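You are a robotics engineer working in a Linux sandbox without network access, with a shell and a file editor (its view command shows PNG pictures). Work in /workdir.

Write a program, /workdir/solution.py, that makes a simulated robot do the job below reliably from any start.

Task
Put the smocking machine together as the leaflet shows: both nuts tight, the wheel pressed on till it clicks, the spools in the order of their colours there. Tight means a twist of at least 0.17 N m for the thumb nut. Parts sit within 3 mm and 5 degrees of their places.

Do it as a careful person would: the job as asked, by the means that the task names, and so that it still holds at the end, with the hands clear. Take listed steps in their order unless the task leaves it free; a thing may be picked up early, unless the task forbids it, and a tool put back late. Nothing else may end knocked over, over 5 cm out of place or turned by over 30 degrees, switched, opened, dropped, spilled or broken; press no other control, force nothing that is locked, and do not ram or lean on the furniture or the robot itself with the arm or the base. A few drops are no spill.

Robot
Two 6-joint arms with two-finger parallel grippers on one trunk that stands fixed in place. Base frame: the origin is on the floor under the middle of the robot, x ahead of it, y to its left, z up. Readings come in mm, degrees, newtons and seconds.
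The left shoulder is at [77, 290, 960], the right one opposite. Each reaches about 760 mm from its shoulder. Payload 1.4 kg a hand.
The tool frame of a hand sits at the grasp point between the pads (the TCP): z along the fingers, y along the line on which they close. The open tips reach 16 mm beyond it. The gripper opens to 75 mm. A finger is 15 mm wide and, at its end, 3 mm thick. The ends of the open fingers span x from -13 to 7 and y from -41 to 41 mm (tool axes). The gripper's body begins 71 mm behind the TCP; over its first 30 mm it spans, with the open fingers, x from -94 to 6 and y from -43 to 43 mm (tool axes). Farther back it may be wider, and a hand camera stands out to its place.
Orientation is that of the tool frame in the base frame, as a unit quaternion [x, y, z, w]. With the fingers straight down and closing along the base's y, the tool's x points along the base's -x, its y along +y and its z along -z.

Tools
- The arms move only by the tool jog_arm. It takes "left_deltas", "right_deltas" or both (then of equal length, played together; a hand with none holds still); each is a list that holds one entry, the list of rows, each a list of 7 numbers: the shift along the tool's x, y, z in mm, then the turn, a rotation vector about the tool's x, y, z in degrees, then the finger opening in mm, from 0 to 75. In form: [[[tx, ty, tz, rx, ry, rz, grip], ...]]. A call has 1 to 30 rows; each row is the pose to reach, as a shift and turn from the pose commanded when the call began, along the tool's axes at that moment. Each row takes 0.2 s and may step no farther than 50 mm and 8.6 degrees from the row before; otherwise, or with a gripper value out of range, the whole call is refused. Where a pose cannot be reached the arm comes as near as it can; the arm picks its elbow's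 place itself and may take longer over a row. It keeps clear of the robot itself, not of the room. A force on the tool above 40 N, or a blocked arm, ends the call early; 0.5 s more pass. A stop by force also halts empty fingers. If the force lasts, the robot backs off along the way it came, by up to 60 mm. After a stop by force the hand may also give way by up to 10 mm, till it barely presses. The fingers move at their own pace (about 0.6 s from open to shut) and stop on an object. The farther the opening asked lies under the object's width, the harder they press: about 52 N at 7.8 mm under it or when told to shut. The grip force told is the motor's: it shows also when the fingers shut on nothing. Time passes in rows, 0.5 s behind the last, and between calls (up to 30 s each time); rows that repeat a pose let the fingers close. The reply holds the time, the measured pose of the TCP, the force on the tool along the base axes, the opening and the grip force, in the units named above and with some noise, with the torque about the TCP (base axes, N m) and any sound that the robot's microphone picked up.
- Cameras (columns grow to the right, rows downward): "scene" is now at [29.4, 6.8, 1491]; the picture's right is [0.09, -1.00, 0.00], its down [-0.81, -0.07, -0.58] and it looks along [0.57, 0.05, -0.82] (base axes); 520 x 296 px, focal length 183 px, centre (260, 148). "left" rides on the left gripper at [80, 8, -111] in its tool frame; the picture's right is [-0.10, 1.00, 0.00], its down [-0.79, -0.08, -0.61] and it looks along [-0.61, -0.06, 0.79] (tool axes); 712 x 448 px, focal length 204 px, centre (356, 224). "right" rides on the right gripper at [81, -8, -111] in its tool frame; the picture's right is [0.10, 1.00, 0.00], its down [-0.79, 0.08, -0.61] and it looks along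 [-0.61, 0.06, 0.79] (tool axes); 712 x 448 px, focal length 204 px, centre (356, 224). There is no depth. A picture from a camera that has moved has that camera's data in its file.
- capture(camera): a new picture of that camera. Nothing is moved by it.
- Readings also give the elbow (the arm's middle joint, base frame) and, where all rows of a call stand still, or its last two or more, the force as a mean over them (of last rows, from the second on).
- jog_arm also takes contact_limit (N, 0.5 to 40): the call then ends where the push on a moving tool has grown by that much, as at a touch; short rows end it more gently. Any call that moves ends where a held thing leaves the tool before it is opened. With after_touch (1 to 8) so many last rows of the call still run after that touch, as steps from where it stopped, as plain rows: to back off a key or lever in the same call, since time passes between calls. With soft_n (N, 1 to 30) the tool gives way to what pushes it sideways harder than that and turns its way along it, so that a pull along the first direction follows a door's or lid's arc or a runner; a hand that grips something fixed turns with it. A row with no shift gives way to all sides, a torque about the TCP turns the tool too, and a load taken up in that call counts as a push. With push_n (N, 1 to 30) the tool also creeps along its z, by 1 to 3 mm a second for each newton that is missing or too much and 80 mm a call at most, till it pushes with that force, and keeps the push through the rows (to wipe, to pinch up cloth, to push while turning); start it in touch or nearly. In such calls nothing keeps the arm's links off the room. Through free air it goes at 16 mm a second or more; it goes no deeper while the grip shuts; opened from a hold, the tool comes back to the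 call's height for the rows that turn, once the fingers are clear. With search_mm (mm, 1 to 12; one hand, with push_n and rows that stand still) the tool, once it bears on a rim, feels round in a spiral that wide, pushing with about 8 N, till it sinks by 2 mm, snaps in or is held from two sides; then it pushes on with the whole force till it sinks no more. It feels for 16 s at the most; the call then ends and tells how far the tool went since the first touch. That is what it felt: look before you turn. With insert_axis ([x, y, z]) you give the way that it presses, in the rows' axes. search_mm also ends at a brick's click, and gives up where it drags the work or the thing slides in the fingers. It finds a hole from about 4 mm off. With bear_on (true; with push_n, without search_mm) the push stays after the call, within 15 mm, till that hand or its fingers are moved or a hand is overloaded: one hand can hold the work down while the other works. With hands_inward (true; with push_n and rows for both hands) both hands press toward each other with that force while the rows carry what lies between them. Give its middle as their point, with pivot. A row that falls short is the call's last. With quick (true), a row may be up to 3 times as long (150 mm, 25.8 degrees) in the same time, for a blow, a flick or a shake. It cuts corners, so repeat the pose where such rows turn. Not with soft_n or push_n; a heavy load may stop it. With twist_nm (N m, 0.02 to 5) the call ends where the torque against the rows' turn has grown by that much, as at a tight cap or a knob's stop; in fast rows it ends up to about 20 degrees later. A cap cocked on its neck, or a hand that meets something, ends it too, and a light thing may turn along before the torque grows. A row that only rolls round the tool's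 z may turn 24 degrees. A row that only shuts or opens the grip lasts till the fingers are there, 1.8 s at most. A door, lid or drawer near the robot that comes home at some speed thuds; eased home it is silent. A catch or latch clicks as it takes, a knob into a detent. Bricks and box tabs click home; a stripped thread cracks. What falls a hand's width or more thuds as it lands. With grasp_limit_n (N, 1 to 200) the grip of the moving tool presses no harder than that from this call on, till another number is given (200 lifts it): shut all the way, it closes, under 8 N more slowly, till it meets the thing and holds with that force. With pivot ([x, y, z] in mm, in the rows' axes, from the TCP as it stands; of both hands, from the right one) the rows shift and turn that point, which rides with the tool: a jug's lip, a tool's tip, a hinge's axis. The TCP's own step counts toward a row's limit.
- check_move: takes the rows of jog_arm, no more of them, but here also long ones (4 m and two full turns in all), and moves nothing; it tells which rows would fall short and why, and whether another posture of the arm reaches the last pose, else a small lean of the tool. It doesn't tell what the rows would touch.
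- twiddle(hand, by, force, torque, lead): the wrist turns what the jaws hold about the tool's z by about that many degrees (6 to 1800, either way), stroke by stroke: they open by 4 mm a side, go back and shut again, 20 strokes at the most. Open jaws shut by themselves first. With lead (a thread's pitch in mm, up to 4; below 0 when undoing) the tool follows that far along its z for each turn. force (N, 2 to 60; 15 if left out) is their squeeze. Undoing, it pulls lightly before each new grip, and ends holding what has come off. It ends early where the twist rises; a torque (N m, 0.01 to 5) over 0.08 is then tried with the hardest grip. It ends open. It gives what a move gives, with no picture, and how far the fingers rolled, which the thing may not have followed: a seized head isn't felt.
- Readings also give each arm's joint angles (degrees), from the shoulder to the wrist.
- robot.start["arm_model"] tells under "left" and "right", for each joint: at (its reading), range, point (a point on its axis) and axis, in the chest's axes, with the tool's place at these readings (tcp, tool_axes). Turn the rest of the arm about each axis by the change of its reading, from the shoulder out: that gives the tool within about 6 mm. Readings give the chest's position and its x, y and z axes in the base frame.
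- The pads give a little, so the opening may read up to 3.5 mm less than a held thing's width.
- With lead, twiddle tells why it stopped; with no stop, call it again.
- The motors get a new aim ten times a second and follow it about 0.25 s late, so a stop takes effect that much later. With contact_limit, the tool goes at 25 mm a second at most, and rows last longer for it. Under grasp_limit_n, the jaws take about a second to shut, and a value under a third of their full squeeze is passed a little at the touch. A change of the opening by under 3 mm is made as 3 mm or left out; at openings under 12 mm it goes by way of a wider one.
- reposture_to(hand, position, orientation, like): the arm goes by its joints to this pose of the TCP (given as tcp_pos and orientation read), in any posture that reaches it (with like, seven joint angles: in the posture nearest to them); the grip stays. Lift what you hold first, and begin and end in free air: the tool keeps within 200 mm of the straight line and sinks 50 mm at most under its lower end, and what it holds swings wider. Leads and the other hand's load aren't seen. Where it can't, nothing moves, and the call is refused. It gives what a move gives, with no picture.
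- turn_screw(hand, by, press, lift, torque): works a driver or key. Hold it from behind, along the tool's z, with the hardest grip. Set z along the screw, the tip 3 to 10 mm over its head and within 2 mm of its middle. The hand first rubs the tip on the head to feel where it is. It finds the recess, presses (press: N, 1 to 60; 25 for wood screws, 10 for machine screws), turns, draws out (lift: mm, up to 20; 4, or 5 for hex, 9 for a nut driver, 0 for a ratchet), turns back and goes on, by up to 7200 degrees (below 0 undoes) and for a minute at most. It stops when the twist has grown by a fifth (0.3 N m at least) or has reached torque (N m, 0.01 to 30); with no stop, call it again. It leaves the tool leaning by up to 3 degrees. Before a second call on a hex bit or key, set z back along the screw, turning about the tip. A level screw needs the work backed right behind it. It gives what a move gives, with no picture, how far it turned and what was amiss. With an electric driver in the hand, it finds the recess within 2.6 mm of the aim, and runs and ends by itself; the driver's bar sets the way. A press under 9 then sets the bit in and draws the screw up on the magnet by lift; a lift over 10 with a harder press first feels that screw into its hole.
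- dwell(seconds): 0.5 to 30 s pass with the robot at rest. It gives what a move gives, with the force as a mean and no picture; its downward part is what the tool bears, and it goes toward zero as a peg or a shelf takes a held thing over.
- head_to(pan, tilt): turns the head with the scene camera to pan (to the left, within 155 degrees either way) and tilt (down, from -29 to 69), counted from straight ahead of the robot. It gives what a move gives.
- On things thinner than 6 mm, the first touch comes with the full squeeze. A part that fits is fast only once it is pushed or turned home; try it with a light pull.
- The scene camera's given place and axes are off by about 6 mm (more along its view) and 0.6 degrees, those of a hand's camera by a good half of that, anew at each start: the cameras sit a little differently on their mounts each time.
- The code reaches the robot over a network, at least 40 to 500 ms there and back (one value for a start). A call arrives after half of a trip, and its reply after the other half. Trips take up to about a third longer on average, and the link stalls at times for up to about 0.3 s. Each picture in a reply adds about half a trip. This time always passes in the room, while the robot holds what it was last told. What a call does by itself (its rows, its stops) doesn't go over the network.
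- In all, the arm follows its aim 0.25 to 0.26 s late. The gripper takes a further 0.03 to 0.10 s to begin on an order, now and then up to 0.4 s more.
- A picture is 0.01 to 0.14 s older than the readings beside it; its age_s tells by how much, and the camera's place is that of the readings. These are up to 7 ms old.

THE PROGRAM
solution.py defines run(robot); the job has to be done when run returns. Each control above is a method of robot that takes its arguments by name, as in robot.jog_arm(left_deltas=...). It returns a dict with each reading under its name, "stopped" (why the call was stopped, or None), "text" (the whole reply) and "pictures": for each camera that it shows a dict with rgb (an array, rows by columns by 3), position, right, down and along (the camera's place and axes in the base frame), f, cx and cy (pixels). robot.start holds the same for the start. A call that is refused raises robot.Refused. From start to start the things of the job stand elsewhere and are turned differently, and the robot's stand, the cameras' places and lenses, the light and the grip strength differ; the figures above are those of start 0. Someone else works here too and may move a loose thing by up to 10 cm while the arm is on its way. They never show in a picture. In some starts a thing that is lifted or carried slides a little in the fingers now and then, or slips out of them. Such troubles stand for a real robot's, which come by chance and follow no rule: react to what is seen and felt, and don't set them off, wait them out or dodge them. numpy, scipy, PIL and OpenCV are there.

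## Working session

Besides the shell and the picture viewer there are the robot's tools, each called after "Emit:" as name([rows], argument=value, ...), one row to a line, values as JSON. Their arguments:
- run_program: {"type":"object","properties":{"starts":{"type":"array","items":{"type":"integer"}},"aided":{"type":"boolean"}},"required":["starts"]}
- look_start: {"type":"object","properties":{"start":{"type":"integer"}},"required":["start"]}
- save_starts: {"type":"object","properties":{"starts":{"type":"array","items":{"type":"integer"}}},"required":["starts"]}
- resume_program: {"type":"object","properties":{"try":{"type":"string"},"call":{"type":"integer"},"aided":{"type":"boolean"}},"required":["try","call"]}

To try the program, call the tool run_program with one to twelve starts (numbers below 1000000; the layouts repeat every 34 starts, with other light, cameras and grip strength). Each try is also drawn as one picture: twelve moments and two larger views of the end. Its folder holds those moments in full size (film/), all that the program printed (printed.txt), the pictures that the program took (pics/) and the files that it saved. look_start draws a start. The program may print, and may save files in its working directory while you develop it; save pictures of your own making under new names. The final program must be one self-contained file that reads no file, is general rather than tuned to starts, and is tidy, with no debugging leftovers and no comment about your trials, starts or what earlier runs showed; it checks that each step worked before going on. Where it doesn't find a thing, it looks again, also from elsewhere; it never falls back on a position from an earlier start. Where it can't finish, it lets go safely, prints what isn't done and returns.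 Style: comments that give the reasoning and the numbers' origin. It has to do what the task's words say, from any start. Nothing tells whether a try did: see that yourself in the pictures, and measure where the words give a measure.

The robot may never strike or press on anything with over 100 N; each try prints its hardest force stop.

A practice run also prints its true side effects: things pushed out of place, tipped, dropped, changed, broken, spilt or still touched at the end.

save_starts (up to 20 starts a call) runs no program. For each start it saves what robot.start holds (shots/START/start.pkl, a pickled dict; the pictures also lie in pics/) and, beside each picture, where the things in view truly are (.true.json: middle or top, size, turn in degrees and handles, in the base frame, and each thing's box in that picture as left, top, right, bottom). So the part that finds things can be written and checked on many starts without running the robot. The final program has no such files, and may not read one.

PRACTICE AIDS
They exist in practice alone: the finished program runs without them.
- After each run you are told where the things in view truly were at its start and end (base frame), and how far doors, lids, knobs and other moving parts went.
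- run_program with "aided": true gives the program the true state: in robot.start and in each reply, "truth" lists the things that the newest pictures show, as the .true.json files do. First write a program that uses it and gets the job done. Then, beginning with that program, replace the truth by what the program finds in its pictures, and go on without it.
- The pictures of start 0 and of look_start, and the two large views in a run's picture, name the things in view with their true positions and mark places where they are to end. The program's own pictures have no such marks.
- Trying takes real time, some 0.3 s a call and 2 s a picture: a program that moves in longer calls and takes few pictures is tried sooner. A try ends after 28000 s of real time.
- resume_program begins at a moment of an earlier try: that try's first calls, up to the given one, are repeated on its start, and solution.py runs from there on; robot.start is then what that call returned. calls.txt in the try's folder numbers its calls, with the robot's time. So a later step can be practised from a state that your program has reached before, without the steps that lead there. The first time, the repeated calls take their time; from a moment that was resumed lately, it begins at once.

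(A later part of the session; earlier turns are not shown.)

```bash
cd /workdir && cat src/c_shape.py src/d_parts.py
```

```text
from a_geom import *
# ----------------------------------------------------------------------------
# Shapes: the edges that a camera can see, and convex solids that hide them
# ----------------------------------------------------------------------------


class Solid:
    """A convex body, kept as its corners and its faces' planes."""

    def __init__(self, corners):
        self.corners = np.asarray(corners, float)
        self.planes = np.unique(ConvexHull(self.corners).equations.round(6), axis=0)
        self.middle = (self.corners.min(0) + self.corners.max(0)) / 2
        self.radius = np.linalg.norm(self.corners - self.middle, axis=1).max()

    def hides(self, points, eye):
        """Which points lie behind this body, seen from eye. It is thinned so as not to hide its own edges."""
        ray = eye - points
        t = np.clip(((self.middle - points) * ray).sum(1) / (ray * ray).sum(1), 0, 1)
        near = np.flatnonzero(((points + t[:, None] * ray - self.middle) ** 2).sum(1) < self.radius ** 2)
        hidden = np.zeros(len(points), bool)
        if len(near):
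            height = points[near] @ self.planes[:, :3].T + self.planes[:, 3] + 0.12
            rate = ray[near] @ self.planes[:, :3].T
            t = -height / np.where(np.abs(rate) < 1e-9, 1e-9, rate)
            enter = np.where(rate <= -1e-9, t, 0).max(1).clip(0, None)
            hidden[near] = enter < np.where(rate > -1e-9, t, 1).min(1).clip(None, 1)
        return hidden

    def cloud(self, pitch):
        """Points all over the surface, about `pitch` apart."""
        points = []
        for a, b, c in self.corners[ConvexHull(self.corners).simplices]:
            count = int(2 * max(norm(b - a), norm(c - a), norm(c - b)) / pitch) + 1
            u, v = np.array(np.triu_indices(count + 1))[..., None] / count
            points.append(a + v * (b - a) + u * (c - b))
        points = np.vstack([self.corners] + points)
        return points[np.unique(np.floor(points / pitch), axis=0, return_index=True)[1]]


def box_corners(lo, hi):
    return np.array(list(itertools.product(*zip(lo, hi))), float)


def circle(centre, axis, radius, count):
    """Points and tangents of a circle round a coordinate axis."""
    u, v = np.roll(axis, 1), np.roll(axis, 2)
    a = (np.arange(count)[:, None] + 0.5) * 2 * np.pi / count
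    return centre + radius * (np.cos(a) * u + np.sin(a) * v), np.cos(a) * v - np.sin(a) * u


class Shape:
    """A thing's edges as rows of: point, tangent, length, and a radius where the row is the axis of a round
    side, whose outline depends on the eye."""

    def __init__(self, pitch=1.0):
        self.pitch = pitch
        self.rows = np.zeros((0, 8))
        self.solids = []

    def line(self, a, b, radius=0.0):
        a, b = np.asarray(a, float), np.asarray(b, float)
        count = max(2, int(round(norm(b - a) / self.pitch)))
        t = (np.arange(count)[:, None] + 0.5) / count
        rest = np.tile(np.r_[unit(b - a), norm(b - a) / count, radius], (count, 1))
        self.rows = np.vstack([self.rows, np.hstack([a + t * (b - a), rest])])

    def loop(self, corners):
        for a, b in zip(corners, np.roll(corners, 1, axis=0)):
            self.line(a, b)

    def rectangle(self, x0, x1, y0, y1, z):
        self.loop([(x0, y0, z), (x1, y0, z), (x1, y1, z), (x0, y1, z)])

    def rim(self, centre, axis, radius):
        count = max(12, int(round(2 * np.pi * radius / self.pitch)))
        rest = np.tile([2 * np.pi * radius / count, 0], (count, 1))
        self.rows = np.vstack([self.rows, np.hstack([*circle(np.asarray(centre), axis, radius, count), rest])])

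    def box(self, lo, hi, edges=True):
        corners = box_corners(lo, hi)
        self.solids.append(Solid(corners))
        for a, b in itertools.combinations(corners, 2):
            if edges and np.count_nonzero(a - b) == 1:
                self.line(a, b)

    def prism(self, outline, y0, y1):
        """The edges of an outline in x and z, drawn out along y."""
        for y in (y0, y1):
            self.loop([(x, y, z) for x, z in outline])
        for x, z in outline:
            self.line((x, y0, z), (x, y1, z))

    def rod(self, centre, axis, radius, start, end, rims=(True, True)):
        ends = [np.asarray(centre) + axis * start, np.asarray(centre) + axis * end]
        self.solids.append(Solid(np.vstack([circle(e, axis, radius, 16)[0] for e in ends])))
        self.line(*ends, radius)
        self.line(*ends, -radius)
        for e, drawn in zip(ends, rims):
            if drawn:
                self.rim(e, axis, radius)

    def edges(self, eye):
        """Points, tangents and lengths of all edges for an eye in the shape's frame, hidden ones too."""
        point, tangent, radius = self.rows[:, :3], self.rows[:, 3:6], self.rows[:, 7:]
        out = eye - point
        out -= tangent * (out * tangent).sum(1, keepdims=True)
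        sine = np.clip(np.abs(radius) / np.maximum(np.linalg.norm(out, axis=1, keepdims=True), 1e-6), 0, 1)
        out = unit(out)
        point = point + radius * np.sqrt(1 - sine ** 2) * np.cross(tangent, out) + np.abs(radius) * sine * out
        return point, tangent, self.rows[:, 6]

    def hides(self, points, eye):
        hidden = np.zeros(len(points), bool)
        for solid in self.solids:
            hidden |= solid.hides(points, eye)
        return hidden

    def corners(self):
        return np.vstack([s.corners for s in self.solids])

    def cloud(self, pitch):
        return np.vstack([s.cloud(pitch) for s in self.solids])
from c_shape import *
# ----------------------------------------------------------------------------
# The kit, as measured in close pictures. All places are in the board's frame: its origin is under the middle of
# the machine's base, x runs away from the robot, y to the left, and z is the height over the floor
# ----------------------------------------------------------------------------

TABLE, MAT, BASE = 740.0, 749.1, 765.0  # heights of the three surfaces
BOARD = np.array([[-190.0, -400.0], [130.0, 400.0]])
SLOT_X, SLOT_Y = 25.0, 85.0  # middles of the base's two slots
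PIN_X, PIN_Y, PIN_TOP = -47.0, (80.0, 40.0, 0.0, -40.0, -80.0), 787.0  # the spools' pins, from the left
CHEEK_FOOT = 753.0  # height of a seated cheek's bottom
CHEEK_HEIGHT, CHEEK_SLOT, STUD_X, STUD_TOP = 67.0, 28.0, 16.5, 84.5  # in the cheek's own frame
JOURNAL, SHOULDER = 6.0, 99.0  # a roller's bearing radius, and where the drive roller steps down for the wheel
LYING = rot(X, 90)  # lays a round part's axis (its z) along -y


def board_shape():
    s = Shape(2.5)
    s.box((*BOARD[0], TABLE), (*BOARD[1], MAT), edges=False)
    s.rectangle(-185.1, 124.9, -395.1, 395.1, MAT)
    s.box((-70, -100, MAT), (70, 100, BASE))
    s.box((10, 180, MAT), (90, 320, 760.9))  # the cheeks' rack
    s.box((-155, -340, MAT), (-95.2, -300, 758.9))  # the wheel's stand
    for side in (1, -1):
        s.rectangle(SLOT_X - 25.5, SLOT_X + 25.5, side * SLOT_Y - 6.4, side * SLOT_Y + 6.4, BASE)
        s.box((-13.5, side * 83 - 255, MAT), (83.5, side * 83 - 245, 767))  # the rollers' cradle
    s.pitch = 1.0
    for y in PIN_Y:
        s.rod((PIN_X, y, 0), Z, 2.4, BASE, PIN_TOP, (False, True))
        s.rod((-130, 200 + 1.25 * y, 0), Z, 1.9, MAT, 761.2, (False, True))  # pegs for spare spools
    return s


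def cheek_shape():
    s, top, low = Shape(), CHEEK_HEIGHT - 0.2, CHEEK_SLOT - 0.2
    s.prism([(-24.8, 0), (24.8, 0), (24.8, top), (6.4, top), (6.4, low), (-6.4, low), (-6.4, top), (-24.8, top)], -5.9, 5.9)
    for x0, x1, z in ((-24.8, -6.4, top), (6.4, 24.8, top), (-24.8, 24.8, low)):
        s.box((x0, -5.9, 0), (x1, 5.9, z), edges=False)
    s.rod((STUD_X, 0, 0), Z, 2.9, top, STUD_TOP)
    s.rod((-STUD_X, 0, 0), Z, 2.65, top, 74.7)
    return s


def roller_shape(drive):
    s = Shape(1.5)
    s.rod(0 * Z, Z, 12.65, -73, 73)
    s.rod(0 * Z, Z, 5.9, -94, -73, (True, False))
    s.rod(0 * Z, Z, 5.9, 73, SHOULDER if drive else 94, (False, True))
    if drive:
        s.rod(0 * Z, Z, 3.8, SHOULDER, 112.3, (False, True))
    return s


def block_shape():
    s = Shape(0.7)
    s.box((-10.9, 7, -7), (10.9, 9.4, 7))
    s.box((-10.9, -9.4, -7), (10.9, -7, 7))
    s.box((-5.8, -7, -7), (5.8, 7, 7))
    return s


def strap_shape():
    s = Shape(0.7)
    s.box((-24.85, -7.2, -4.35), (24.85, 7.2, 4.35))
    for x, z in itertools.product((STUD_X, -STUD_X), (4.35, -4.35)):
        s.rim((x, 0, z), Z, 3.5)
    return s


def nut_shape():
    s = Shape(0.7)
    s.rod(0 * Z, Z, 12.3, -1.8, 6.7)
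    s.rod(0 * Z, Z, 6.0, -6.7, -1.8, (True, False))
    for z in (6.7, -6.7):
        s.rim(z * Z, Z, 3.5)
    return s


def wheel_shape():
    s = Shape()
    s.rod(0 * Z, Z, 21.9, -6.9, 6.9)
    s.rim(-6.9 * Z, Z, 4.3)
    return s


def spool_shape():
    s = Shape(0.7)
    s.rod(0 * Z, Z, 11.1, -14.3, 14.3, (False, False))
    for z in (15, -15):
        s.rod(0 * Z, Z, 11.8, *sorted((z, z * 14.3 / 15)))
        s.rim(z * Z, Z, 3.5)
    return s


class Kind:
    """A sort of part. grips: (closing axis, point between the pads, width, how far the tips may reach below that
    point); alike: the turns that leave it looking the same; weight in N; squeeze: the grip force in N."""

    def __init__(self, name, shape, grips, flips=(), round_part=False, weight=0.2, squeeze=30.0):
        self.name, self.shape, self.round, self.weight, self.squeeze = name, shape, round_part, weight, squeeze
        self.flips = [np.eye(3)] + [rot(axis, 180) for axis in flips]
        spins = [rot(Z, a) for a in range(0, 360, 10)] if round_part else [np.eye(3)]
        self.alike = np.array([pose(R=flip @ spin) for flip in self.flips for spin in spins])
        self.grips = [(spin @ axis, np.array(point, float), width, depths)
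                      for axis, point, width, depths in grips for spin in spins[:18]]
        self.corners = shape.corners()
        self.cloud = shape.cloud(3.0)


CHEEK = Kind("cheek", cheek_shape(), [(Y, (-13, 0, 54), 12.0, (12,))], weight=0.8, squeeze=50)
DRIVE_ROLLER = Kind("drive roller", roller_shape(True), [(X, (0, 0, 0), 25.3, (10, 7, 4))], (), True, 3.0, 50)
TOP_ROLLER = Kind("top roller", roller_shape(False), [(X, (0, 0, 0), 25.3, (10, 7, 4))], (X,), True, 3.0, 50)
BLOCK = Kind("bearing block", block_shape(), [(Y, (0, 0, 0), 19.0, (1,))], (X, Y, Z))
STRAP = Kind("top strap", strap_shape(), [(Y, (-5, 0, 0), 14.5, (2.4,)), (Y, (5, 0, 0), 14.5, (2.4,))], (X, Y, Z), squeeze=50)
NUT = Kind("thumb nut", nut_shape(), [(X, (0, 0, 2.5), 24.6, (6,))], (), True)
WHEEL = Kind("hand wheel", wheel_shape(), [(X, (0, 0, 0), 44.0, (8, 5))], (), True, 0.3, 50)
SPOOL = Kind("spool", spool_shape(), [(X, (0, 0, 0), 23.0, (4, 0))], (X,), True)


class Thing:
    """One part and where it is believed to be. A landmark is known well enough to locate a camera by."""

    def __init__(self, kind, T):
        self.kind, self.T = kind, T
        self.landmark = self.held = self.fitted = False
        self.colour = None

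    @property
    def body(self):
        return self.kind.shape, self.T


class Relief:
    """The height of whatever stands on the table, on a grid of 1 mm. The hands come from above, so a pose that
    clears this can also be reached straight down."""

    LOW, SIZE = np.array([-620.0, -850.0]), np.array([980, 1800])

    def __init__(self, bodies, under=None):
        self.heights = np.full(self.SIZE, TABLE, np.float32) if under is None else under.heights.copy()
        self.widened = {}
        for shape, T in bodies:
            for solid in shape.solids:
                cells = self.cells(apply(T, solid.corners))
                (i0, j0), (i1, j1) = cells.min(0), cells.max(0) + 1
                x, y = np.ogrid[i0:i1, j0:j1]
                top, bottom = np.inf, -np.inf
                for *normal, offset in solid.planes @ inv(T):
                    level = -(normal[0] * (x + self.LOW[0]) + normal[1] * (y + self.LOW[1]) + offset)
                    if normal[2] > -1e-5:
                        top = np.minimum(top, level / max(normal[2], 1e-5))
                    else:
                        bottom = np.maximum(bottom, level / normal[2])
                patch = self.heights[i0:i1, j0:j1]
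                patch[:] = np.where(top >= bottom, np.maximum(patch, top), patch)

    def cells(self, points):
        return np.round(points[..., :2] - self.LOW).astype(int).clip(0, self.SIZE - 1)

    def clearance(self, points, margin):
        """How far the lowest of the points is above everything within `margin` mm of it."""
        if margin not in self.widened:
            disc = cv2.getStructuringElement(cv2.MORPH_ELLIPSE, (2 * margin + 1,) * 2)
            self.widened[margin] = cv2.dilate(self.heights, disc)
        cells = self.cells(points)
        return (points[..., 2] - self.widened[margin][cells[..., 0], cells[..., 1]]).min(-1)


class World:
    """The board, the parts, and where the robot stands (site: its base frame in the board's)."""

    def __init__(self, site):
        self.site = site
        self.board = (board_shape(), np.eye(4))
        self.things = []
        keep_out = Shape()
        keep_out.box((-100, -420, TABLE), (125, 420, 900), edges=False)  # the beam that carries the arms
        self.walls = [(keep_out, site)]
        self.ground = Relief([self.board] + self.walls)

    def landmarks(self):
        return [self.board] + [t.body for t in self.things if t.landmark and not t.held]

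    def standing(self, but=None):
        return [t.body for t in self.things if not t.held and t is not but]

    def relief(self, but=None):
        return Relief(self.standing(but), self.ground)
```

```bash
cd /workdir && cat src/e_view.py src/f_hand.py
```

```text
from d_parts import *
# ----------------------------------------------------------------------------
# Pictures, and fitting shapes to their edges
# ----------------------------------------------------------------------------

DIRECTIONS = 12  # bins of edge direction in the maps for coarse searches


def sample(image, uv):
    uv = uv.astype(np.float32)
    return cv2.remap(image, uv[..., 0], uv[..., 1], cv2.INTER_LINEAR, borderMode=cv2.BORDER_REPLICATE)


class View:
    """A picture, its camera's pose (axes: right, down, along) and the (shape, pose) pairs that ride with it."""

    def __init__(self, picture):
        self.rgb = np.asarray(picture["rgb"], np.uint8)
        axes = np.array([picture["right"], picture["down"], picture["along"]], float).T
        self.told = pose(picture["position"], Rotation.from_matrix(axes).as_matrix())
        self.T = self.told.copy()
        self.f = float(picture["f"])
        self.centre = np.array([picture["cx"], picture["cy"]]) - 0.5  # pixel indices count from a pixel's middle
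        self.size = np.array(self.rgb.shape[1::-1])
        self.riders = []
        # Brightness and two colour differences, the latter weighted up since shading hardly changes them.
        # A lens blurs light, not grey values, so edges are located with the camera's gamma undone. The
        # logarithm makes contrasts count alike in light and shade; the 25 keeps the grain of black areas down.
        rgb = self.rgb.astype(np.float32)
        mix = np.float32([[0.3, 1.2, 0.5], [0.5, -1.2, 0.5], [0.2, 0, -1.0]])
        self.light = cv2.GaussianBlur(110 * (rgb / 110) ** 1.8, (0, 0), 0.6) @ mix
        self.tone = np.log(cv2.GaussianBlur(rgb, (0, 0), 0.6) + 25) @ mix
        self.maps = {}

    def project(self, points, T=None):
        """Pixels and depths of points in the base frame, for the camera at T."""
        local = apply(inv(self.T if T is None else T), points)
        return self.centre + self.f * local[..., :2] / np.maximum(local[..., 2:], 1e-3), local[..., 2]

    def rays(self, uv):
        uv = (np.asarray(uv, float) - self.centre) / self.f
        return unit(np.concatenate([uv, np.ones_like(uv[..., :1])], -1) @ self.T[:3, :3].T)

    def on_level(self, uv, z):
        ray = self.rays(uv)
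        return self.T[:3, 3] + ray * (z - self.T[2, 3]) / np.minimum(ray[..., 2:], -1e-3)

    def inside(self, uv, border=3):
        return ((uv >= border) & (uv <= self.size - 1 - border)).all(-1)

    def hidden(self, points, things):
        """Which points are behind the things, or behind what rides with the camera."""
        hidden = np.zeros(len(points), bool)
        for shape, T in list(things) + [(s, self.T @ T) for s, T in self.riders]:
            rest = np.flatnonzero(~hidden)
            back = inv(T)
            hidden[rest] = shape.hides(apply(back, points[rest]), apply(back, self.T[:3, 3]))
        return hidden

    def edges(self, things, others=()):
        """The visible edge points of things (base frame), their tangents, and their lengths in pixels."""
        parts = []
        for shape, T in things:
            point, tangent, length = shape.edges(apply(inv(T), self.T[:3, 3]))
            parts.append(np.c_[apply(T, point), tangent @ T[:3, :3].T, length])
        rows = np.vstack(parts)
        uv, depth = self.project(rows[:, :3])
        pixels = np.linalg.norm(self.project(rows[:, :3] + rows[:, 3:6] * rows[:, 6:])[0] - uv, axis=1)
        # About one point for every 1.5 pixels of edge is all that the picture can tell apart.
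        keep = (depth > 20) & self.inside(uv) & (np.diff(np.floor(np.cumsum(pixels.clip(0, 1.5)) / 1.5), prepend=0) > 0)
        rows, pixels = rows[keep], pixels[keep].clip(1.5, 4)
        keep = ~self.hidden(rows[:, :3], list(things) + list(others))
        return rows[keep, :3], rows[keep, 3:6], pixels[keep]

    def normals(self, points, tangents):
        uv = self.project(points)[0]
        along = unit(self.project(points + tangents * 0.1)[0] - uv)
        return uv, np.stack([-along[..., 1], along[..., 0]], -1)

    def peaks(self, uv, normal, reach):
        """The picture's steps along each normal: offsets to a fraction of a pixel, and strengths from 0 to 1."""
        offsets = np.arange(-reach - 1, reach + 1.01, 0.5)
        line = uv[:, None] + normal[:, None] * offsets[:, None]
        along = normal[:, None, ::-1] * [1, -1]
        profile = sum(sample(self.light, line + along * k) for k in (-1, 0, 1)) / 3
        step = np.linalg.norm(profile[:, 2:] - profile[:, :-2], axis=2)
        left, mid, right = step[:, :-2], step[:, 1:-1], step[:, 2:]
        top = (mid > left) & (mid >= right)
        offset = offsets[2:-2] + 0.25 * top * (right - left) / np.maximum(2 * mid - left - right, 1e-6)
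        contrast = mid / (profile[:, 2:-2, 0] + 10)
        return offset, top * contrast ** 2 / (contrast ** 2 + 0.09 ** 2)

    def edge_maps(self, blur):
        """For each direction, how near a pixel is to an edge that runs so, less what chance gives there."""
        if blur not in self.maps:
            gx, gy = (cv2.Sobel(self.tone, cv2.CV_32F, *d, scale=1 / 8) for d in ((1, 0), (0, 1)))
            xx, xy, yy = (gx * gx).sum(2), (gx * gy).sum(2), (gy * gy).sum(2)
            across = 0.5 * np.arctan2(2 * xy, xx - yy)
            power = xx + yy
            strength = power / (power + 0.03 ** 2 + 1.5 * cv2.GaussianBlur(power, (0, 0), 2))
            maps = []
            for k in range(DIRECTIONS):
                m = strength * np.maximum(np.cos(2 * (across - k * np.pi / DIRECTIONS)), 0) ** 3
                m = cv2.GaussianBlur(m.astype(np.float32), (0, 0), blur) * np.sqrt(1 + blur ** 2)
                maps.append(m - 0.7 * cv2.GaussianBlur(m, (0, 0), 3 * blur + 2))
            self.maps[blur] = np.array(maps, np.float32)
        return self.maps[blur]

    def match(self, points, tangents, weights, blur):
        """Coarse scores of many sets of edge points (last two axes: point, xyz) at once."""
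        uv, normal = self.normals(points, tangents)
        k = np.round(np.arctan2(normal[..., 1], normal[..., 0]) * DIRECTIONS / np.pi).astype(int) % DIRECTIONS
        at = np.round(uv).clip(0, self.size - 1).astype(int)
        return (self.edge_maps(blur)[k, at[..., 1], at[..., 0]] * self.inside(uv)) @ weights


def edge_equations(view, points, tangents, weights, origin, spread):
    """Normal equations for a small move (mm, and degrees about origin) that lays the points on the picture's
    edges, looked for within about `spread` pixels; and the length of edge that is found already."""
    if len(points) == 0:
        return np.zeros((6, 6)), np.zeros(6), 0.0
    uv, normal = view.normals(points, tangents)
    offset, strength = view.peaks(uv, normal, np.ceil(2.5 * spread))
    fit = strength * np.exp(-0.5 * (offset / spread) ** 2)
    best = fit.argmax(1)[:, None]
    miss, fit = np.take_along_axis(offset, best, 1)[:, 0], np.take_along_axis(fit, best, 1)[:, 0]
    depth = view.project(points)[1][:, None]
    slope = np.c_[view.f * normal, -(normal * (uv - view.centre)).sum(1)] / depth @ view.T[:3, :3].T
    J = np.c_[slope, np.radians(np.cross(points - origin, slope))]
    # Errors along an edge go together over some 8 pixels, and are about half the spread.
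    w = fit * weights / 8 / (0.5 * spread) ** 2
    return J.T @ (J * w[:, None]), J.T @ (w * miss), float(fit @ weights)


def belief(shift, turn, R=None):
    """The information matrix of a pose known to these deviations (mm, degrees) along the axes R."""
    axes = np.kron(np.eye(2), np.eye(3) if R is None else R[:3, :3])
    return axes @ np.diag(np.r_[np.ones(3) * shift, np.ones(3) * turn] ** -2.0) @ axes.T


class Fit:
    """A fitted pose, its information matrix, and how many of the pixels of edge in view were found."""

    def __init__(self, T, information, found, visible):
        self.T, self.information, self.found, self.visible = T, information, found, visible
        self.share = found / max(visible, 1.0)


def fit_thing(views, shape, start, prior, information, others=(), spreads=(3, 2, 1.4, 1, 0.8)):
    """The pose of shape that agrees best with the views and with the prior pose."""
    T = start
    for spread in spreads:
        seen = [(v, *v.edges([(shape, T)], others)) for v in views]
        back = inv(T)
        for _ in range(3):
            move = T @ back
            H, g, found = information.copy(), information @ gap(prior, T), 0.0
            for view, points, tangents, weights in seen:
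                h, b, f = edge_equations(view, apply(move, points), tangents @ move[:3, :3].T, weights, T[:3, 3], spread)
                H, g, found = H + h, g + b, found + f
            T = nudge(T, np.linalg.solve(H, g))
    return Fit(T, H, found, sum(s[3].sum() for s in seen))


def fit_camera(sights, start, prior, information, others=(), spreads=(4, 2.5, 1.5, 1, 0.8)):
    """The camera pose that agrees best with the prior pose and with sights: (view, things in it) from one place."""
    T = start
    for spread in spreads:
        for view, _ in sights:
            view.T = T
        seen = [(view, *view.edges(things, others)) for view, things in sights]
        for _ in range(3):
            H, g, found = information.copy(), information @ gap(prior, T), 0.0
            for view, points, tangents, weights in seen:
                view.T = T
                h, b, f = edge_equations(view, points, tangents, weights, T[:3, 3], spread)
                H, g, found = H + h, g - b, found + f
            T = nudge(T, np.linalg.solve(H, g))
    return Fit(T, H, found, sum(s[3].sum() for s in seen))


def distinct(scores, places, apart, count):
    """Indices of the best scores whose places are at least `apart` from each other."""
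    scores, chosen = np.array(scores, float), []
    while len(chosen) < count and np.isfinite(scores.max()):
        chosen.append(int(scores.argmax()))
        scores[np.linalg.norm(places - places[chosen[-1]], axis=1) < apart] = -np.inf
    return chosen


def locate_camera(view, things, prior, information, others=()):
    """Like fit_camera, for a prior of any width: turning the camera makes up for most of any error of its pose,
    so turns are tried first, out to three deviations."""
    view.T = prior
    points, tangents, weights = view.edges(things, others)
    if len(points) == 0:
        return Fit(prior, information, 0.0, 0.0)
    eye = prior[:3, 3]
    variance = np.diag(np.linalg.inv(information))
    doubt = np.sqrt(variance[3:].max() + variance[:3].max() * np.degrees(1 / np.median(np.linalg.norm(points - eye, axis=1))) ** 2)
    if doubt < 0.6:
        return fit_camera([(view, things)], prior, prior, information, others, (3, 2, 1.4, 1, 0.8))
    steps = np.arange(-12, 13.0)
    turns = np.array([w for w in itertools.product(steps, repeat=3) if norm(w) <= min(3 * doubt, 12)])
    some = slice(None, None, len(points) // 300 + 1)
    batches = np.array_split(Rotation.from_rotvec(turns, degrees=True).as_matrix(), len(turns) // 200 + 1)
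    scores = np.concatenate([view.match((points[some] - eye) @ R + eye, tangents[some] @ R, weights[some], 3) for R in batches])
    fits = [fit_camera([(view, things)], nudge(prior, np.r_[0, 0, 0, turns[k]]), prior, information, others, (7, 5, 3, 2, 1.4, 1, 0.8))
            for k in distinct(scores, turns, 2.5, 4)]
    return max(fits, key=lambda fit: fit.found)
from e_view import *
from b_joints import *
# ----------------------------------------------------------------------------
# The hand's own shape, in the tool frame, as one hand's camera shows the other hand
# ----------------------------------------------------------------------------

FULL_OPENING = 75.0
TIP, TIP_FRONT, TIP_REAR = 16.0, 7.5, -4.0
# A finger is a wedge. For each level z: its front and rear edge (x), and its inner and outer face (y, from the pad).
FINGER = [(TIP, TIP_FRONT, TIP_REAR, 0, 2.5), (-14, 8, -35, 0.5, 7), (-36, 8.5, -62, 2, 16), (-52, 9, -90, 2.5, 22),
          (-70, 9, -90, 2.5, 22)]
# The two outlines of a finger that its own camera sees against the table.
FINGER_OUTLINES = [[(7.78, 1.89, 14.13), (8.03, 6.86, -14.26), (8.35, 12.25, -28), (8.67, 21.7, -51.6)],
                   [(-2.83, -0.12, 15), (-17.12, -0.04, 0), (-34.77, 1.15, -20)], [(-2.83, 0.3, 16.13), (-2.83, 1.5, 16.13)]]


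def finger_solids(opening, sides=(1, -1), fatter=0.0):
    return [Solid([(x, side * (opening / 2 + y), z + fatter) for z, front, rear, inner, outer in levels
                   for x in (front + fatter, rear - fatter) for y in (inner - fatter, outer + fatter)])
            for side in sides for levels in zip(FINGER, FINGER[1:])]


def body_solids():
    return [Solid(box_corners((-94, -50, -85), (8, 50, -60))), Solid(box_corners((-76, -32, -200), (-12, 32, -85)))]


def hand_screen(opening):
    """What the hand hides from its camera, with a rim for the picture's blur."""
    shape = Shape()
    shape.solids = finger_solids(opening, fatter=0.7) + body_solids()
    return shape


def finger_outlines(opening):
    shape = Shape()
    for side, outline in itertools.product((1, -1), FINGER_OUTLINES):
        corners = (np.array(outline) + Y * opening / 2) * [1, side, 1]
        for a, b in zip(corners, corners[1:]):
            shape.line(a, b)
    return shape


class HandCloud:
    """Points on the hand for clearance checks: dense on the fingertips, which work within a millimetre or two
    of other things, and sparse on the rest, which keeps well away."""

    def __init__(self):
        tip, *root = finger_solids(0, (1,))
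        self.tip, self.root = tip.cloud(2.0), np.vstack([s.cloud(6.0) for s in root])
        housing = apply(pose((80, 0, -110), rot(Y, -37.5)), box_corners((-23, -32, -26), (23, 32, 2)))
        strut = box_corners((-12, -16, -130), (75, 16, -118))
        self.rest = np.vstack([s.cloud(9.0) for s in body_solids() + [Solid(housing), Solid(strut)]])

    def points(self, opening):
        tip, root = (np.vstack([p + Y * opening / 2, (p + Y * opening / 2) * [1, -1, 1]]) for p in (self.tip, self.root))
        return tip, root, self.rest

    def clearance(self, relief, T, opening):
        """Spare height of the hand at T; 0 is the least that is worked with."""
        tip, root, rest = (apply(T, p) for p in self.points(opening))
        return min(relief.clearance(tip, 1) - 1.2, relief.clearance(root, 3) - 3, relief.clearance(rest, 7) - 6)


HAND_CLOUD = HandCloud()
```

```bash
cd /workdir && cat src/g_arm.py src/h_board.py; cat solution.py; cat dev/util.py; cat tab.py v.py
```

```text
from f_hand import *
# ----------------------------------------------------------------------------
# An arm that learns its own errors from its camera and allows for its joints' softness and friction
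# ----------------------------------------------------------------------------

# Measured on the arm, joint by joint: the degrees by which friction holds a joint behind its command, the degrees by
# which the link in turn trails the motor's reading (and their scatter), and the servo's N m for each degree.
FRICTION = np.array([0.07, 0.28, 0.2, 0.5, 0.5, 0.55])
BACKLASH = np.array([0.09, 0.05, 0.02, 0.04, 0.09, 0.06])
BACKLASH_SCATTER = np.array([0.09, 0.06, 0.06, 0.12, 0.12, 0.1])
STIFFNESS = np.array([1.4, 1.4, 1.4, 0.18, 0.18, 0.18])
# How far off the readings may be before any picture: the joints' zeros (degrees), the shoulder's place against the
# board and the fingers' against the wrist (mm and degrees each). They cover the "some millimetres and 2 to 6 degrees"
# of the robot's description and the error of the scene camera that finds the board.
DOUBT = np.r_[0.5, 1.2, 0.8, 3.5, 1.5, 3.5, 18, 14, 7, 0.5, 1.2, 1.0, 1, 1, 1.5, 0.3, 0.3, 0.3, BACKLASH_SCATTER]
ZEROS, STAND, FINGERS, SLACK = (slice(k, k + 6) for k in range(0, 24, 6))


class Trouble(Exception):
    """A step did not go as it should; the caller looks again and tries anew."""


class Arm:
    def __init__(self, robot, name):
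        self.robot, self.name, self.side = robot, name, 1 if name == "left" else -1
        self.site, self.world = np.eye(4), None
        self.error, self.covariance = np.zeros(24), np.diag(DOUBT ** 2)
        self.read(robot.start)
        self.aim, self.opening = self.q.copy(), FULL_OPENING  # what is commanded
        self.mount = inv(forward(self.side, self.q)) @ View(robot.start["pictures"][name]).told
        self.thing = self.grasp = None  # what is held, and its pose in the tool frame
        self.load = 0.0  # N of its weight that the arm bears

    def read(self, reply):
        """Joint readings come in tenths of a degree, which is 0.8 mm at the tool; the tool's reading sharpens them."""
        q = np.delete(np.array(reply[self.name + "_joint angles"], float), 2)
        told = pose(reply[self.name + "_tcp_pos"], Rotation.from_quat(reply[self.name + "_orientation"]).as_matrix())
        J, W = jacobian(self.side, q), belief(0.1, 0.07)
        self.q = q + np.linalg.solve(J.T @ W @ J + np.eye(6) / 0.04 ** 2, J.T @ W @ gap(told, forward(self.side, q)))
        self.width = reply[self.name + "_gripper_width"]
        self.force = np.array(reply.get(self.name + "_mean force", reply[self.name + "_force"]), float)
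        self.moment = np.array(reply[self.name + "_moment"], float)

    # Where the hand truly is

    def frames(self, error):
        at = pose(shoulder(self.side))
        return nudge(self.site @ at, error[STAND]) @ inv(at), nudge(np.eye(4), error[FINGERS])

    def tool(self, q=None, error=None):
        """The tool's true pose in the board's frame at the joint readings q."""
        q, error = self.q if q is None else q, self.error if error is None else error
        stand, fingers = self.frames(error)
        return stand @ forward(self.side, q + error[ZEROS] + error[SLACK]) @ fingers

    def joints(self, T):
        """The joint readings at which the tool truly is at T (one pose or many); NaN beyond reach."""
        stand, fingers = self.frames(self.error)
        q = backward(self.side, inv(stand) @ T @ inv(fingers))
        return q - self.error[ZEROS] - self.error[SLACK]

    def camera_slopes(self, error):
        camera = self.tool(error=error) @ self.mount
        return camera, np.array([gap(self.tool(error=error + 0.01 * e) @ self.mount, camera) / 0.01 for e in np.eye(24)]).T

    def picture(self):
        view = View(self.robot.capture(camera=self.name)["pictures"][self.name])
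        view.riders = [(hand_screen(self.width), inv(self.mount))]
        return view

    def look(self):
        """Takes a picture, locates its camera by the board, and learns from that (an iterated Kalman filter)."""
        view = self.picture()
        prior, J = self.camera_slopes(self.error)
        unmodelled = belief(0.15, 0.04)
        information = np.linalg.inv(J @ self.covariance @ J.T + np.linalg.inv(unmodelled))
        others = [t.body for t in self.world.things if not t.landmark and not t.held]
        if self.thing:
            others.append((self.thing.kind.shape, self.tool() @ self.grasp))
        fit = locate_camera(view, self.world.landmarks(), prior, information, others)
        view.located = fit.share > 0.5 and fit.found > 200
        if view.located:
            H = fit.information - information
            H -= H @ np.linalg.solve(H + unmodelled, H)
            error, known = self.error, np.linalg.inv(self.covariance)
            for _ in range(2):
                camera, J = self.camera_slopes(error)
                error = error + np.linalg.solve(known + J.T @ H @ J, J.T @ H @ gap(fit.T, camera) + known @ (self.error - error))
            self.error, self.covariance = error, np.linalg.inv(known + J.T @ H @ J)
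        view.T = fit.T if view.located else prior
        trace("look", self.name, "%.2f %d" % (fit.share, fit.found), gap(fit.T, prior))  # DEV
        return view

    def find_mount(self):
        """The camera may sit several millimetres off its given place, most along its view. The fingers' outlines at
        three openings tell where it is."""
        sights = []
        for opening in (FULL_OPENING, 50.0, 25.0):
            self.set_fingers(opening)
            view = self.picture()
            view.riders = []
            sights.append((view, [(finger_outlines(self.width), np.eye(4))]))
        information = belief((2.5, 2.5, 6), 0.35, self.mount)
        starts = [self.mount @ pose(shift) for shift in itertools.product((-3, 3), (0,), (-9, 0, 9))]
        fit = max((fit_camera(sights, T, self.mount, information, spreads=(6, 4, 2.5, 1.5, 1, 0.8)) for T in starts), key=lambda f: f.found)
        trace("mount", self.name, "%.2f" % fit.share, gap(fit.T, self.mount))  # DEV
        if fit.share < 0.6:
            raise Trouble("the %s camera does not show its fingers clearly" % self.name)
        self.mount = fit.T

    # Moving

    def give(self, q, force, torque=0 * Z, at=0 * Z):
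        """How far the command must lie beyond the joints q for the tool to exert this force (N) and torque (N m),
        at the offset `at` from the TCP."""
        return jacobian(self.side, q, at).T @ np.r_[np.degrees(force) / 1000, torque] / STIFFNESS

    def send(self, aims, openings=None, **options):
        """One call that commands these joint angles row by row. Returns the reply; a stop or shortfall is Trouble."""
        back = inv(forward(self.side, self.aim))
        openings = np.broadcast_to(self.opening if openings is None else openings, len(aims))
        steps = [back @ forward(self.side, aim) for aim in aims]
        rows = [np.r_[T[:3, 3], rotvec(T), opening].tolist() for T, opening in zip(steps, openings)]
        before = self.q
        reply = self.robot.jog_arm(**{self.name + "_deltas": [rows]}, **options)
        self.read(reply)
        self.aim, self.opening = np.array(aims[-1]), float(openings[-1])
        # What was learnt of the backlash fades as the joints move, into its mean for the way they went.
        kept = np.r_[np.ones(18), 0.9 * np.exp(-np.abs(self.q - before) / 0.5)]
        self.error = self.error * kept
        self.error[SLACK] -= (1 - kept[SLACK]) * BACKLASH * np.clip((self.q - before) / 0.2, -1, 1)
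        self.covariance = self.covariance * np.outer(kept, kept) + np.diag((1 - kept ** 2) * DOUBT ** 2)
        why = reply["stopped"] or next((str(v) for k, v in reply.items() if k.startswith(self.name + " hand out of reach")), None)
        if why:
            self.aim = self.q + self.give(self.q, Z * self.load)
            raise Trouble("the %s arm stopped: %s" % (self.name, why))
        return reply

    def commands(self, path):
        """Commands that make the joints follow the path: each leads its joint by its friction and by the load's sag.
        Also returns how far each joint goes on its last way."""
        held, lead = self.q.copy(), self.aim - self.q - self.give(self.q, Z * self.load)
        aims, run = [], np.zeros(6)
        for q in path:
            moving = (np.abs(q - held) > 0.03) | ((q - held) * run > 0)
            step = np.where(moving, q - held, 0)
            run = np.where(step * run < 0, step, run + step)
            lead = np.where(moving, FRICTION * np.sign(step), lead)
            held = held + step
            aims.append(held + lead + self.give(held, Z * self.load))
        return np.array(aims), run

    def follow(self, path, pace=40.0, opening=None):
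        """Goes through free air along a path of joint readings, easing in and out, at `pace` mm a row at most."""
        path = np.vstack([self.q, path])
        poses = [forward(self.side, q) for q in path]
        steps = np.array([gap(b, a) for a, b in zip(poses, poses[1:])])
        length = np.maximum(np.linalg.norm(steps[:, :3], axis=1), np.linalg.norm(steps[:, 3:], axis=1) * 40 / 6) / pace
        length = np.r_[0, np.cumsum(length + 1e-6)]
        ends = np.linspace(0, length[-1], int(length[-1] / 17) + 2)
        for start, end in zip(ends, ends[1:]):
            count = int(1.5 * (end - start)) + 3
            t = np.arange(1, count + 1) / count
            along = start + (end - start) * t * t * (3 - 2 * t)
            leg = np.array([np.interp(along, length, joint) for joint in path.T]).T
            before = self.q
            aims, run = self.commands(leg)
            self.send(aims, opening)
            # The robot keeps the command to itself, but a joint that has just run on trails it by its friction.
            sag = self.give(self.q, Z * self.load)
            ran = (np.abs(run) > 0.3) & (np.abs(self.q - before) > 0.15)
            lead = np.clip(self.aim - sag - self.q, -1.5 * FRICTION, 1.5 * FRICTION)
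            self.aim = self.q + sag + np.where(ran, FRICTION * np.sign(run), lead)

    def line(self, T):
        """Joint readings along the straight way from here to the pose T."""
        start = self.tool()
        step = gap(T, start)
        count = int(max(norm(step[:3]) / 4, norm(step[3:]) / 2)) + 1
        path = self.joints(np.array([nudge(start, step * k / count) for k in range(1, count + 1)]))
        if spare(path).min() < min(0, spare(self.q)) - 1:
            raise Trouble("the %s arm does not reach there" % self.name)
        return path

    def slide(self, T, pace=8.0, opening=None):
        self.follow(self.line(T), pace, opening)

    def set_fingers(self, opening, **options):
        self.send([self.aim] * 3, opening, **options)
from g_arm import *
# ----------------------------------------------------------------------------
# Finding the board
# ----------------------------------------------------------------------------


def find_board(view):
    """The board's pose in the robot's base frame from a scene picture, or None. Its green base is the greenest
    patch of that size at table height in front of the robot; the board's edges then give the exact place."""
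    x, y = np.meshgrid(np.arange(200, 850, 4.0), np.arange(-600, 600, 4.0), indexing="ij")
    uv = view.project(np.stack([x, y, np.full_like(x, BASE)], -1))[0]
    green = np.clip(-sample(view.tone, uv)[..., 1], 0, 0.3) * view.inside(uv)
    inner, outer = cv2.blur(green, (50, 35)), cv2.blur(green, (70, 55))
    best = np.unravel_index((1.5 * inner - outer).argmax(), x.shape)
    guess, board = pose((x[best], y[best], 0)), board_shape()
    information = belief((25, 25, 0.1), (0.01, 0.01, 10))
    fits = [fit_thing([view], board, guess @ pose(R=rot(Z, yaw)), guess, information, spreads=(3, 2, 1.4, 1)) for yaw in (0, -7, 7, -14, 14)]
    fit = max(fits, key=lambda f: f.found)
    trace("board", fit.T[:3, 3], rotvec(fit.T), "%.2f" % fit.share)  # DEV
    return fit.T if fit.share > 0.3 else None
import sys; sys.path.insert(0,'/workdir')
from explib import *
def run(robot):
    x=X(robot)
    S=lambda *a,**k: shot(x,*a,**k)
    S('left',[330,400,950],0,0,cap=False); S('right',[330,-400,950],0,0,cap=False)
    for h,p in (('left',[450,430,820]),('right',[520,-560,830])):
        S(h,p,0,5,cap=False)
        for w in (75,50,25,0):
            x.go(h,*x.cmd[h],grip=w); x.take(robot.dwell(seconds=0.6),'dwell'); x.cap(h)
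        x.grip[h]=75
    S('right',[400,-300,930],0,20,cap=False)
    S('right',[490,-120,880],25,30,cap=False)
    S('left',[400,200,900],0,0,cap=False)
    for a,t,w in ((0,0,75),(0,0,20),(-30,0,75),(-60,0,75),(-90,0,75),(-90,0,20),(30,0,75),(60,0,75),(0,35,75),(0,-20,75)):
        x.grip['left']=w
        S('left',[400,10 if a>-50 else 40,850],a,t); x.cap('right')
    x.grip['left']=75
    S('left',[330,400,950],0,0,cap=False)
    for p,a,t in (([430,-100,860],0,0),([500,-100,860],0,30),([560,-60,870],10,45),([420,-200,860],60,10),([450,-230,840],90,20),([400,-30,860],-30,0),([350,-250,850],45,30),([480,-400,850],-30,10),([430,-330,830],0,-15)):
        S('right',p,a,t)
    S('right',[330,-400,950],0,0,cap=False)
    for p,a,t in (([430,50,860],-20,0),([500,50,860],-20,30),([520,140,880],0,15),([420,30,860],-80,10),([420,-20,850],-60,20),([400,130,820],0,10),([400,180,800],-30,10),([430,150,860],50,20)):
        S('left',p,a,t)
    S('left',[330,400,950],0,0,cap=False)
    x.save()
import sys,json,glob,pickle,os
sys.path.insert(0,'/workdir/src'); sys.path.insert(0,'/workdir')
from e_view import *
np.set_printoptions(precision=2,suppress=True,linewidth=170)
def loadpic(f):
    d=json.load(open(f[:-4]+'.json')); d['rgb']=cv2.imread(f)[...,::-1].copy(); return d
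def load(f): return View(loadpic(f))
def overlay(v,things,sc=3,crop=None,others=(),around=None,color=(0,255,255)):
    im=cv2.resize(v.rgb[...,::-1],None,fx=sc,fy=sc,interpolation=cv2.INTER_CUBIC)
    if things:
        p,t,w=v.edges(things,others); uv=(v.project(p)[0]+0.5)*sc-0.5
        for a in np.round(uv).astype(int): im[a[1],a[0]]=color
    if around is not None:
        c=v.project(np.array(around[0],float))[0]; r=around[1]
        x0=int(np.clip(c[0]-r,0,v.size[0]-2*r));y0=int(np.clip(c[1]-r,0,v.size[1]-2*r)); crop=(x0,y0,x0+2*r,y0+2*r)
    if crop: im=im[int(crop[1]*sc):int(crop[3]*sc),int(crop[0]*sc):int(crop[2]*sc)]
    return np.ascontiguousarray(im[::-1,::-1] if v.size[0]==712 else im)
def sheet(ims,cols,out='/tmp/a.png'):
    H=max(i.shape[0] for i in ims);W=max(i.shape[1] for i in ims)
    R=-(-len(ims)//cols); M=np.zeros((R*H,cols*W,3),np.uint8)
    for k,i in enumerate(ims): M[k//cols*H:k//cols*H+i.shape[0],k%cols*W:k%cols*W+i.shape[1]]=i
    cv2.imwrite(out,M)
def label(im,t):
    im=np.ascontiguousarray(im); cv2.putText(im,str(t),(3,14),0,.5,(0,0,0),3); cv2.putText(im,str(t),(3,14),0,.5,(0,255,255),1); return im
def ortho(v,o,e1,e2,r1,r2,sc=5,grid=10):
    """picture on the plane o+a*e1+b*e2; a to the right, b up"""
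    a=np.arange(r1[0],r1[1],1/sc); b=np.arange(r2[1],r2[0],-1/sc)
    P=np.array(o,float)+a[None,:,None]*np.array(e1)+b[:,None,None]*np.array(e2)
    uv=v.project(P)[0].astype('f4')
    im=cv2.remap(v.rgb[...,::-1].copy(),uv[...,0],uv[...,1],cv2.INTER_CUBIC)
    if grid:
        for g in np.arange(np.ceil(r1[0]/grid)*grid,r1[1],grid):
            i=int(round((g-r1[0])*sc)); im[::4,min(i,im.shape[1]-1)]=(255,255,0); cv2.putText(im,'%d'%g,(i+1,im.shape[0]-3),0,.35,(0,255,255))
        for g in np.arange(np.ceil(r2[0]/grid)*grid,r2[1],grid):
            i=int(round((r2[1]-g)*sc)); im[min(i,im.shape[0]-1),::4]=(255,255,0); cv2.putText(im,'%d'%g,(1,i-2),0,.35,(0,255,255))
    return im
def rough_rider(v,h,w=75):
    s=1 if h=='left' else -1
    CAM=pose((80.5,8*s,-110),Rotation.from_matrix(np.array([[-.0975*s,.995,0],[-.787,-.077*s,-.612],[-.609,-.06*s,.791]]).T).as_matrix())
    g=Shape()
    for k in (1,-1):
        g.solids.append(Solid([(x,k*(w/2+y),z) for x,y,z in [(9,-1,18),(-14,-1,18),(9,5,18),(-14,5,18),(10,-1,-75),(-90,-1,-75),(10,28,-60),(-90,28,-75),(10,28,-80)]]))
    g.box((-94,-48,-200),(0,48,-68),False)
    v.riders=[(g,inv(CAM))]
    return CAM
def coarse_cam(v,things,turn=7,step=1.0,blur=3,others=(),top=4,shift=8):
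    p,t,w=v.edges(things,others)
    k=max(1,len(p)//400); p,t,w=p[::k],t[::k],w[::k]
    g=np.arange(-turn,turn+.01,step); W=np.array(list(itertools.product(g,g,g)))
    W=W[np.linalg.norm(W,axis=1)<=turn]
    Rs=Rotation.from_rotvec(W,degrees=True).as_matrix()
    c=v.T[:3,3]
    sc=np.concatenate([v.match((p-c)@R+c,t@R,w,blur) for R in np.array_split(Rs,max(1,len(Rs)//200))])
    out=[];T0=v.T.copy()
    for i in np.argsort(-sc):
        if all(norm(W[i]-W[j])>2.5*step for j in out): out.append(i)
        if len(out)==top: break
    fits=[fit_camera(v,things,nudge(T0,np.r_[0,0,0,W[i]]),T0,belief(shift,5),others,spreads=(6,4,2.5,1.5,1,.8)) for i in out]
    f=max(fits,key=lambda f:f.found); v.T=f.T
    return f
import json,sys,pickle
for s in range(34):
    try:
        T={}
        for c in ('scene','left','right'):
            for t in json.load(open(f'shots/{s}/pics/000_{c}.true.json'))['things']:
                T[(t['name'],tuple(t['centre']))]=t
    except Exception as e: continue
    print('==',s,len(T))
    out={}
    for (n,c),t in T.items():
        out.setdefault(n,[]).append('(%d,%d,%d y%d%s)'%(*c,t['yaw'],' T%d'%t['tilt'] if t['tilt'] and 'roller' not in n and 'wheel' not in n else ''))
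    print('; '.join(n.split()[-1][:5]+' '+''.join(v) for n,v in out.items()))
import sys,cv2,numpy as np
# v.py out scale file[:x0,y0,x1,y1] ...   (hand pictures are shown upright)
out=sys.argv[1]; sc=float(sys.argv[2]); ims=[]
cols=None
for a in sys.argv[3:]:
    if a.startswith('c='): cols=int(a[2:]); continue
    f,*c=a.split(':')
    im=cv2.imread(f)
    if im.shape[1]==712: im=im[::-1,::-1]
    if c:
        x0,y0,x1,y1=map(int,c[0].split(',')); im=im[y0:y1,x0:x1]
    ims.append(cv2.resize(im,None,fx=sc,fy=sc,interpolation=cv2.INTER_CUBIC))
cols=cols or (1 if len(ims)==1 else 2)
H=max(i.shape[0] for i in ims);W=max(i.shape[1] for i in ims)
R=-(-len(ims)//cols); M=np.zeros((R*H,cols*W,3),np.uint8)
for k,i in enumerate(ims): M[k//cols*H:k//cols*H+i.shape[0],k%cols*W:k%cols*W+i.shape[1]]=i
cv2.imwrite(out,M)
```

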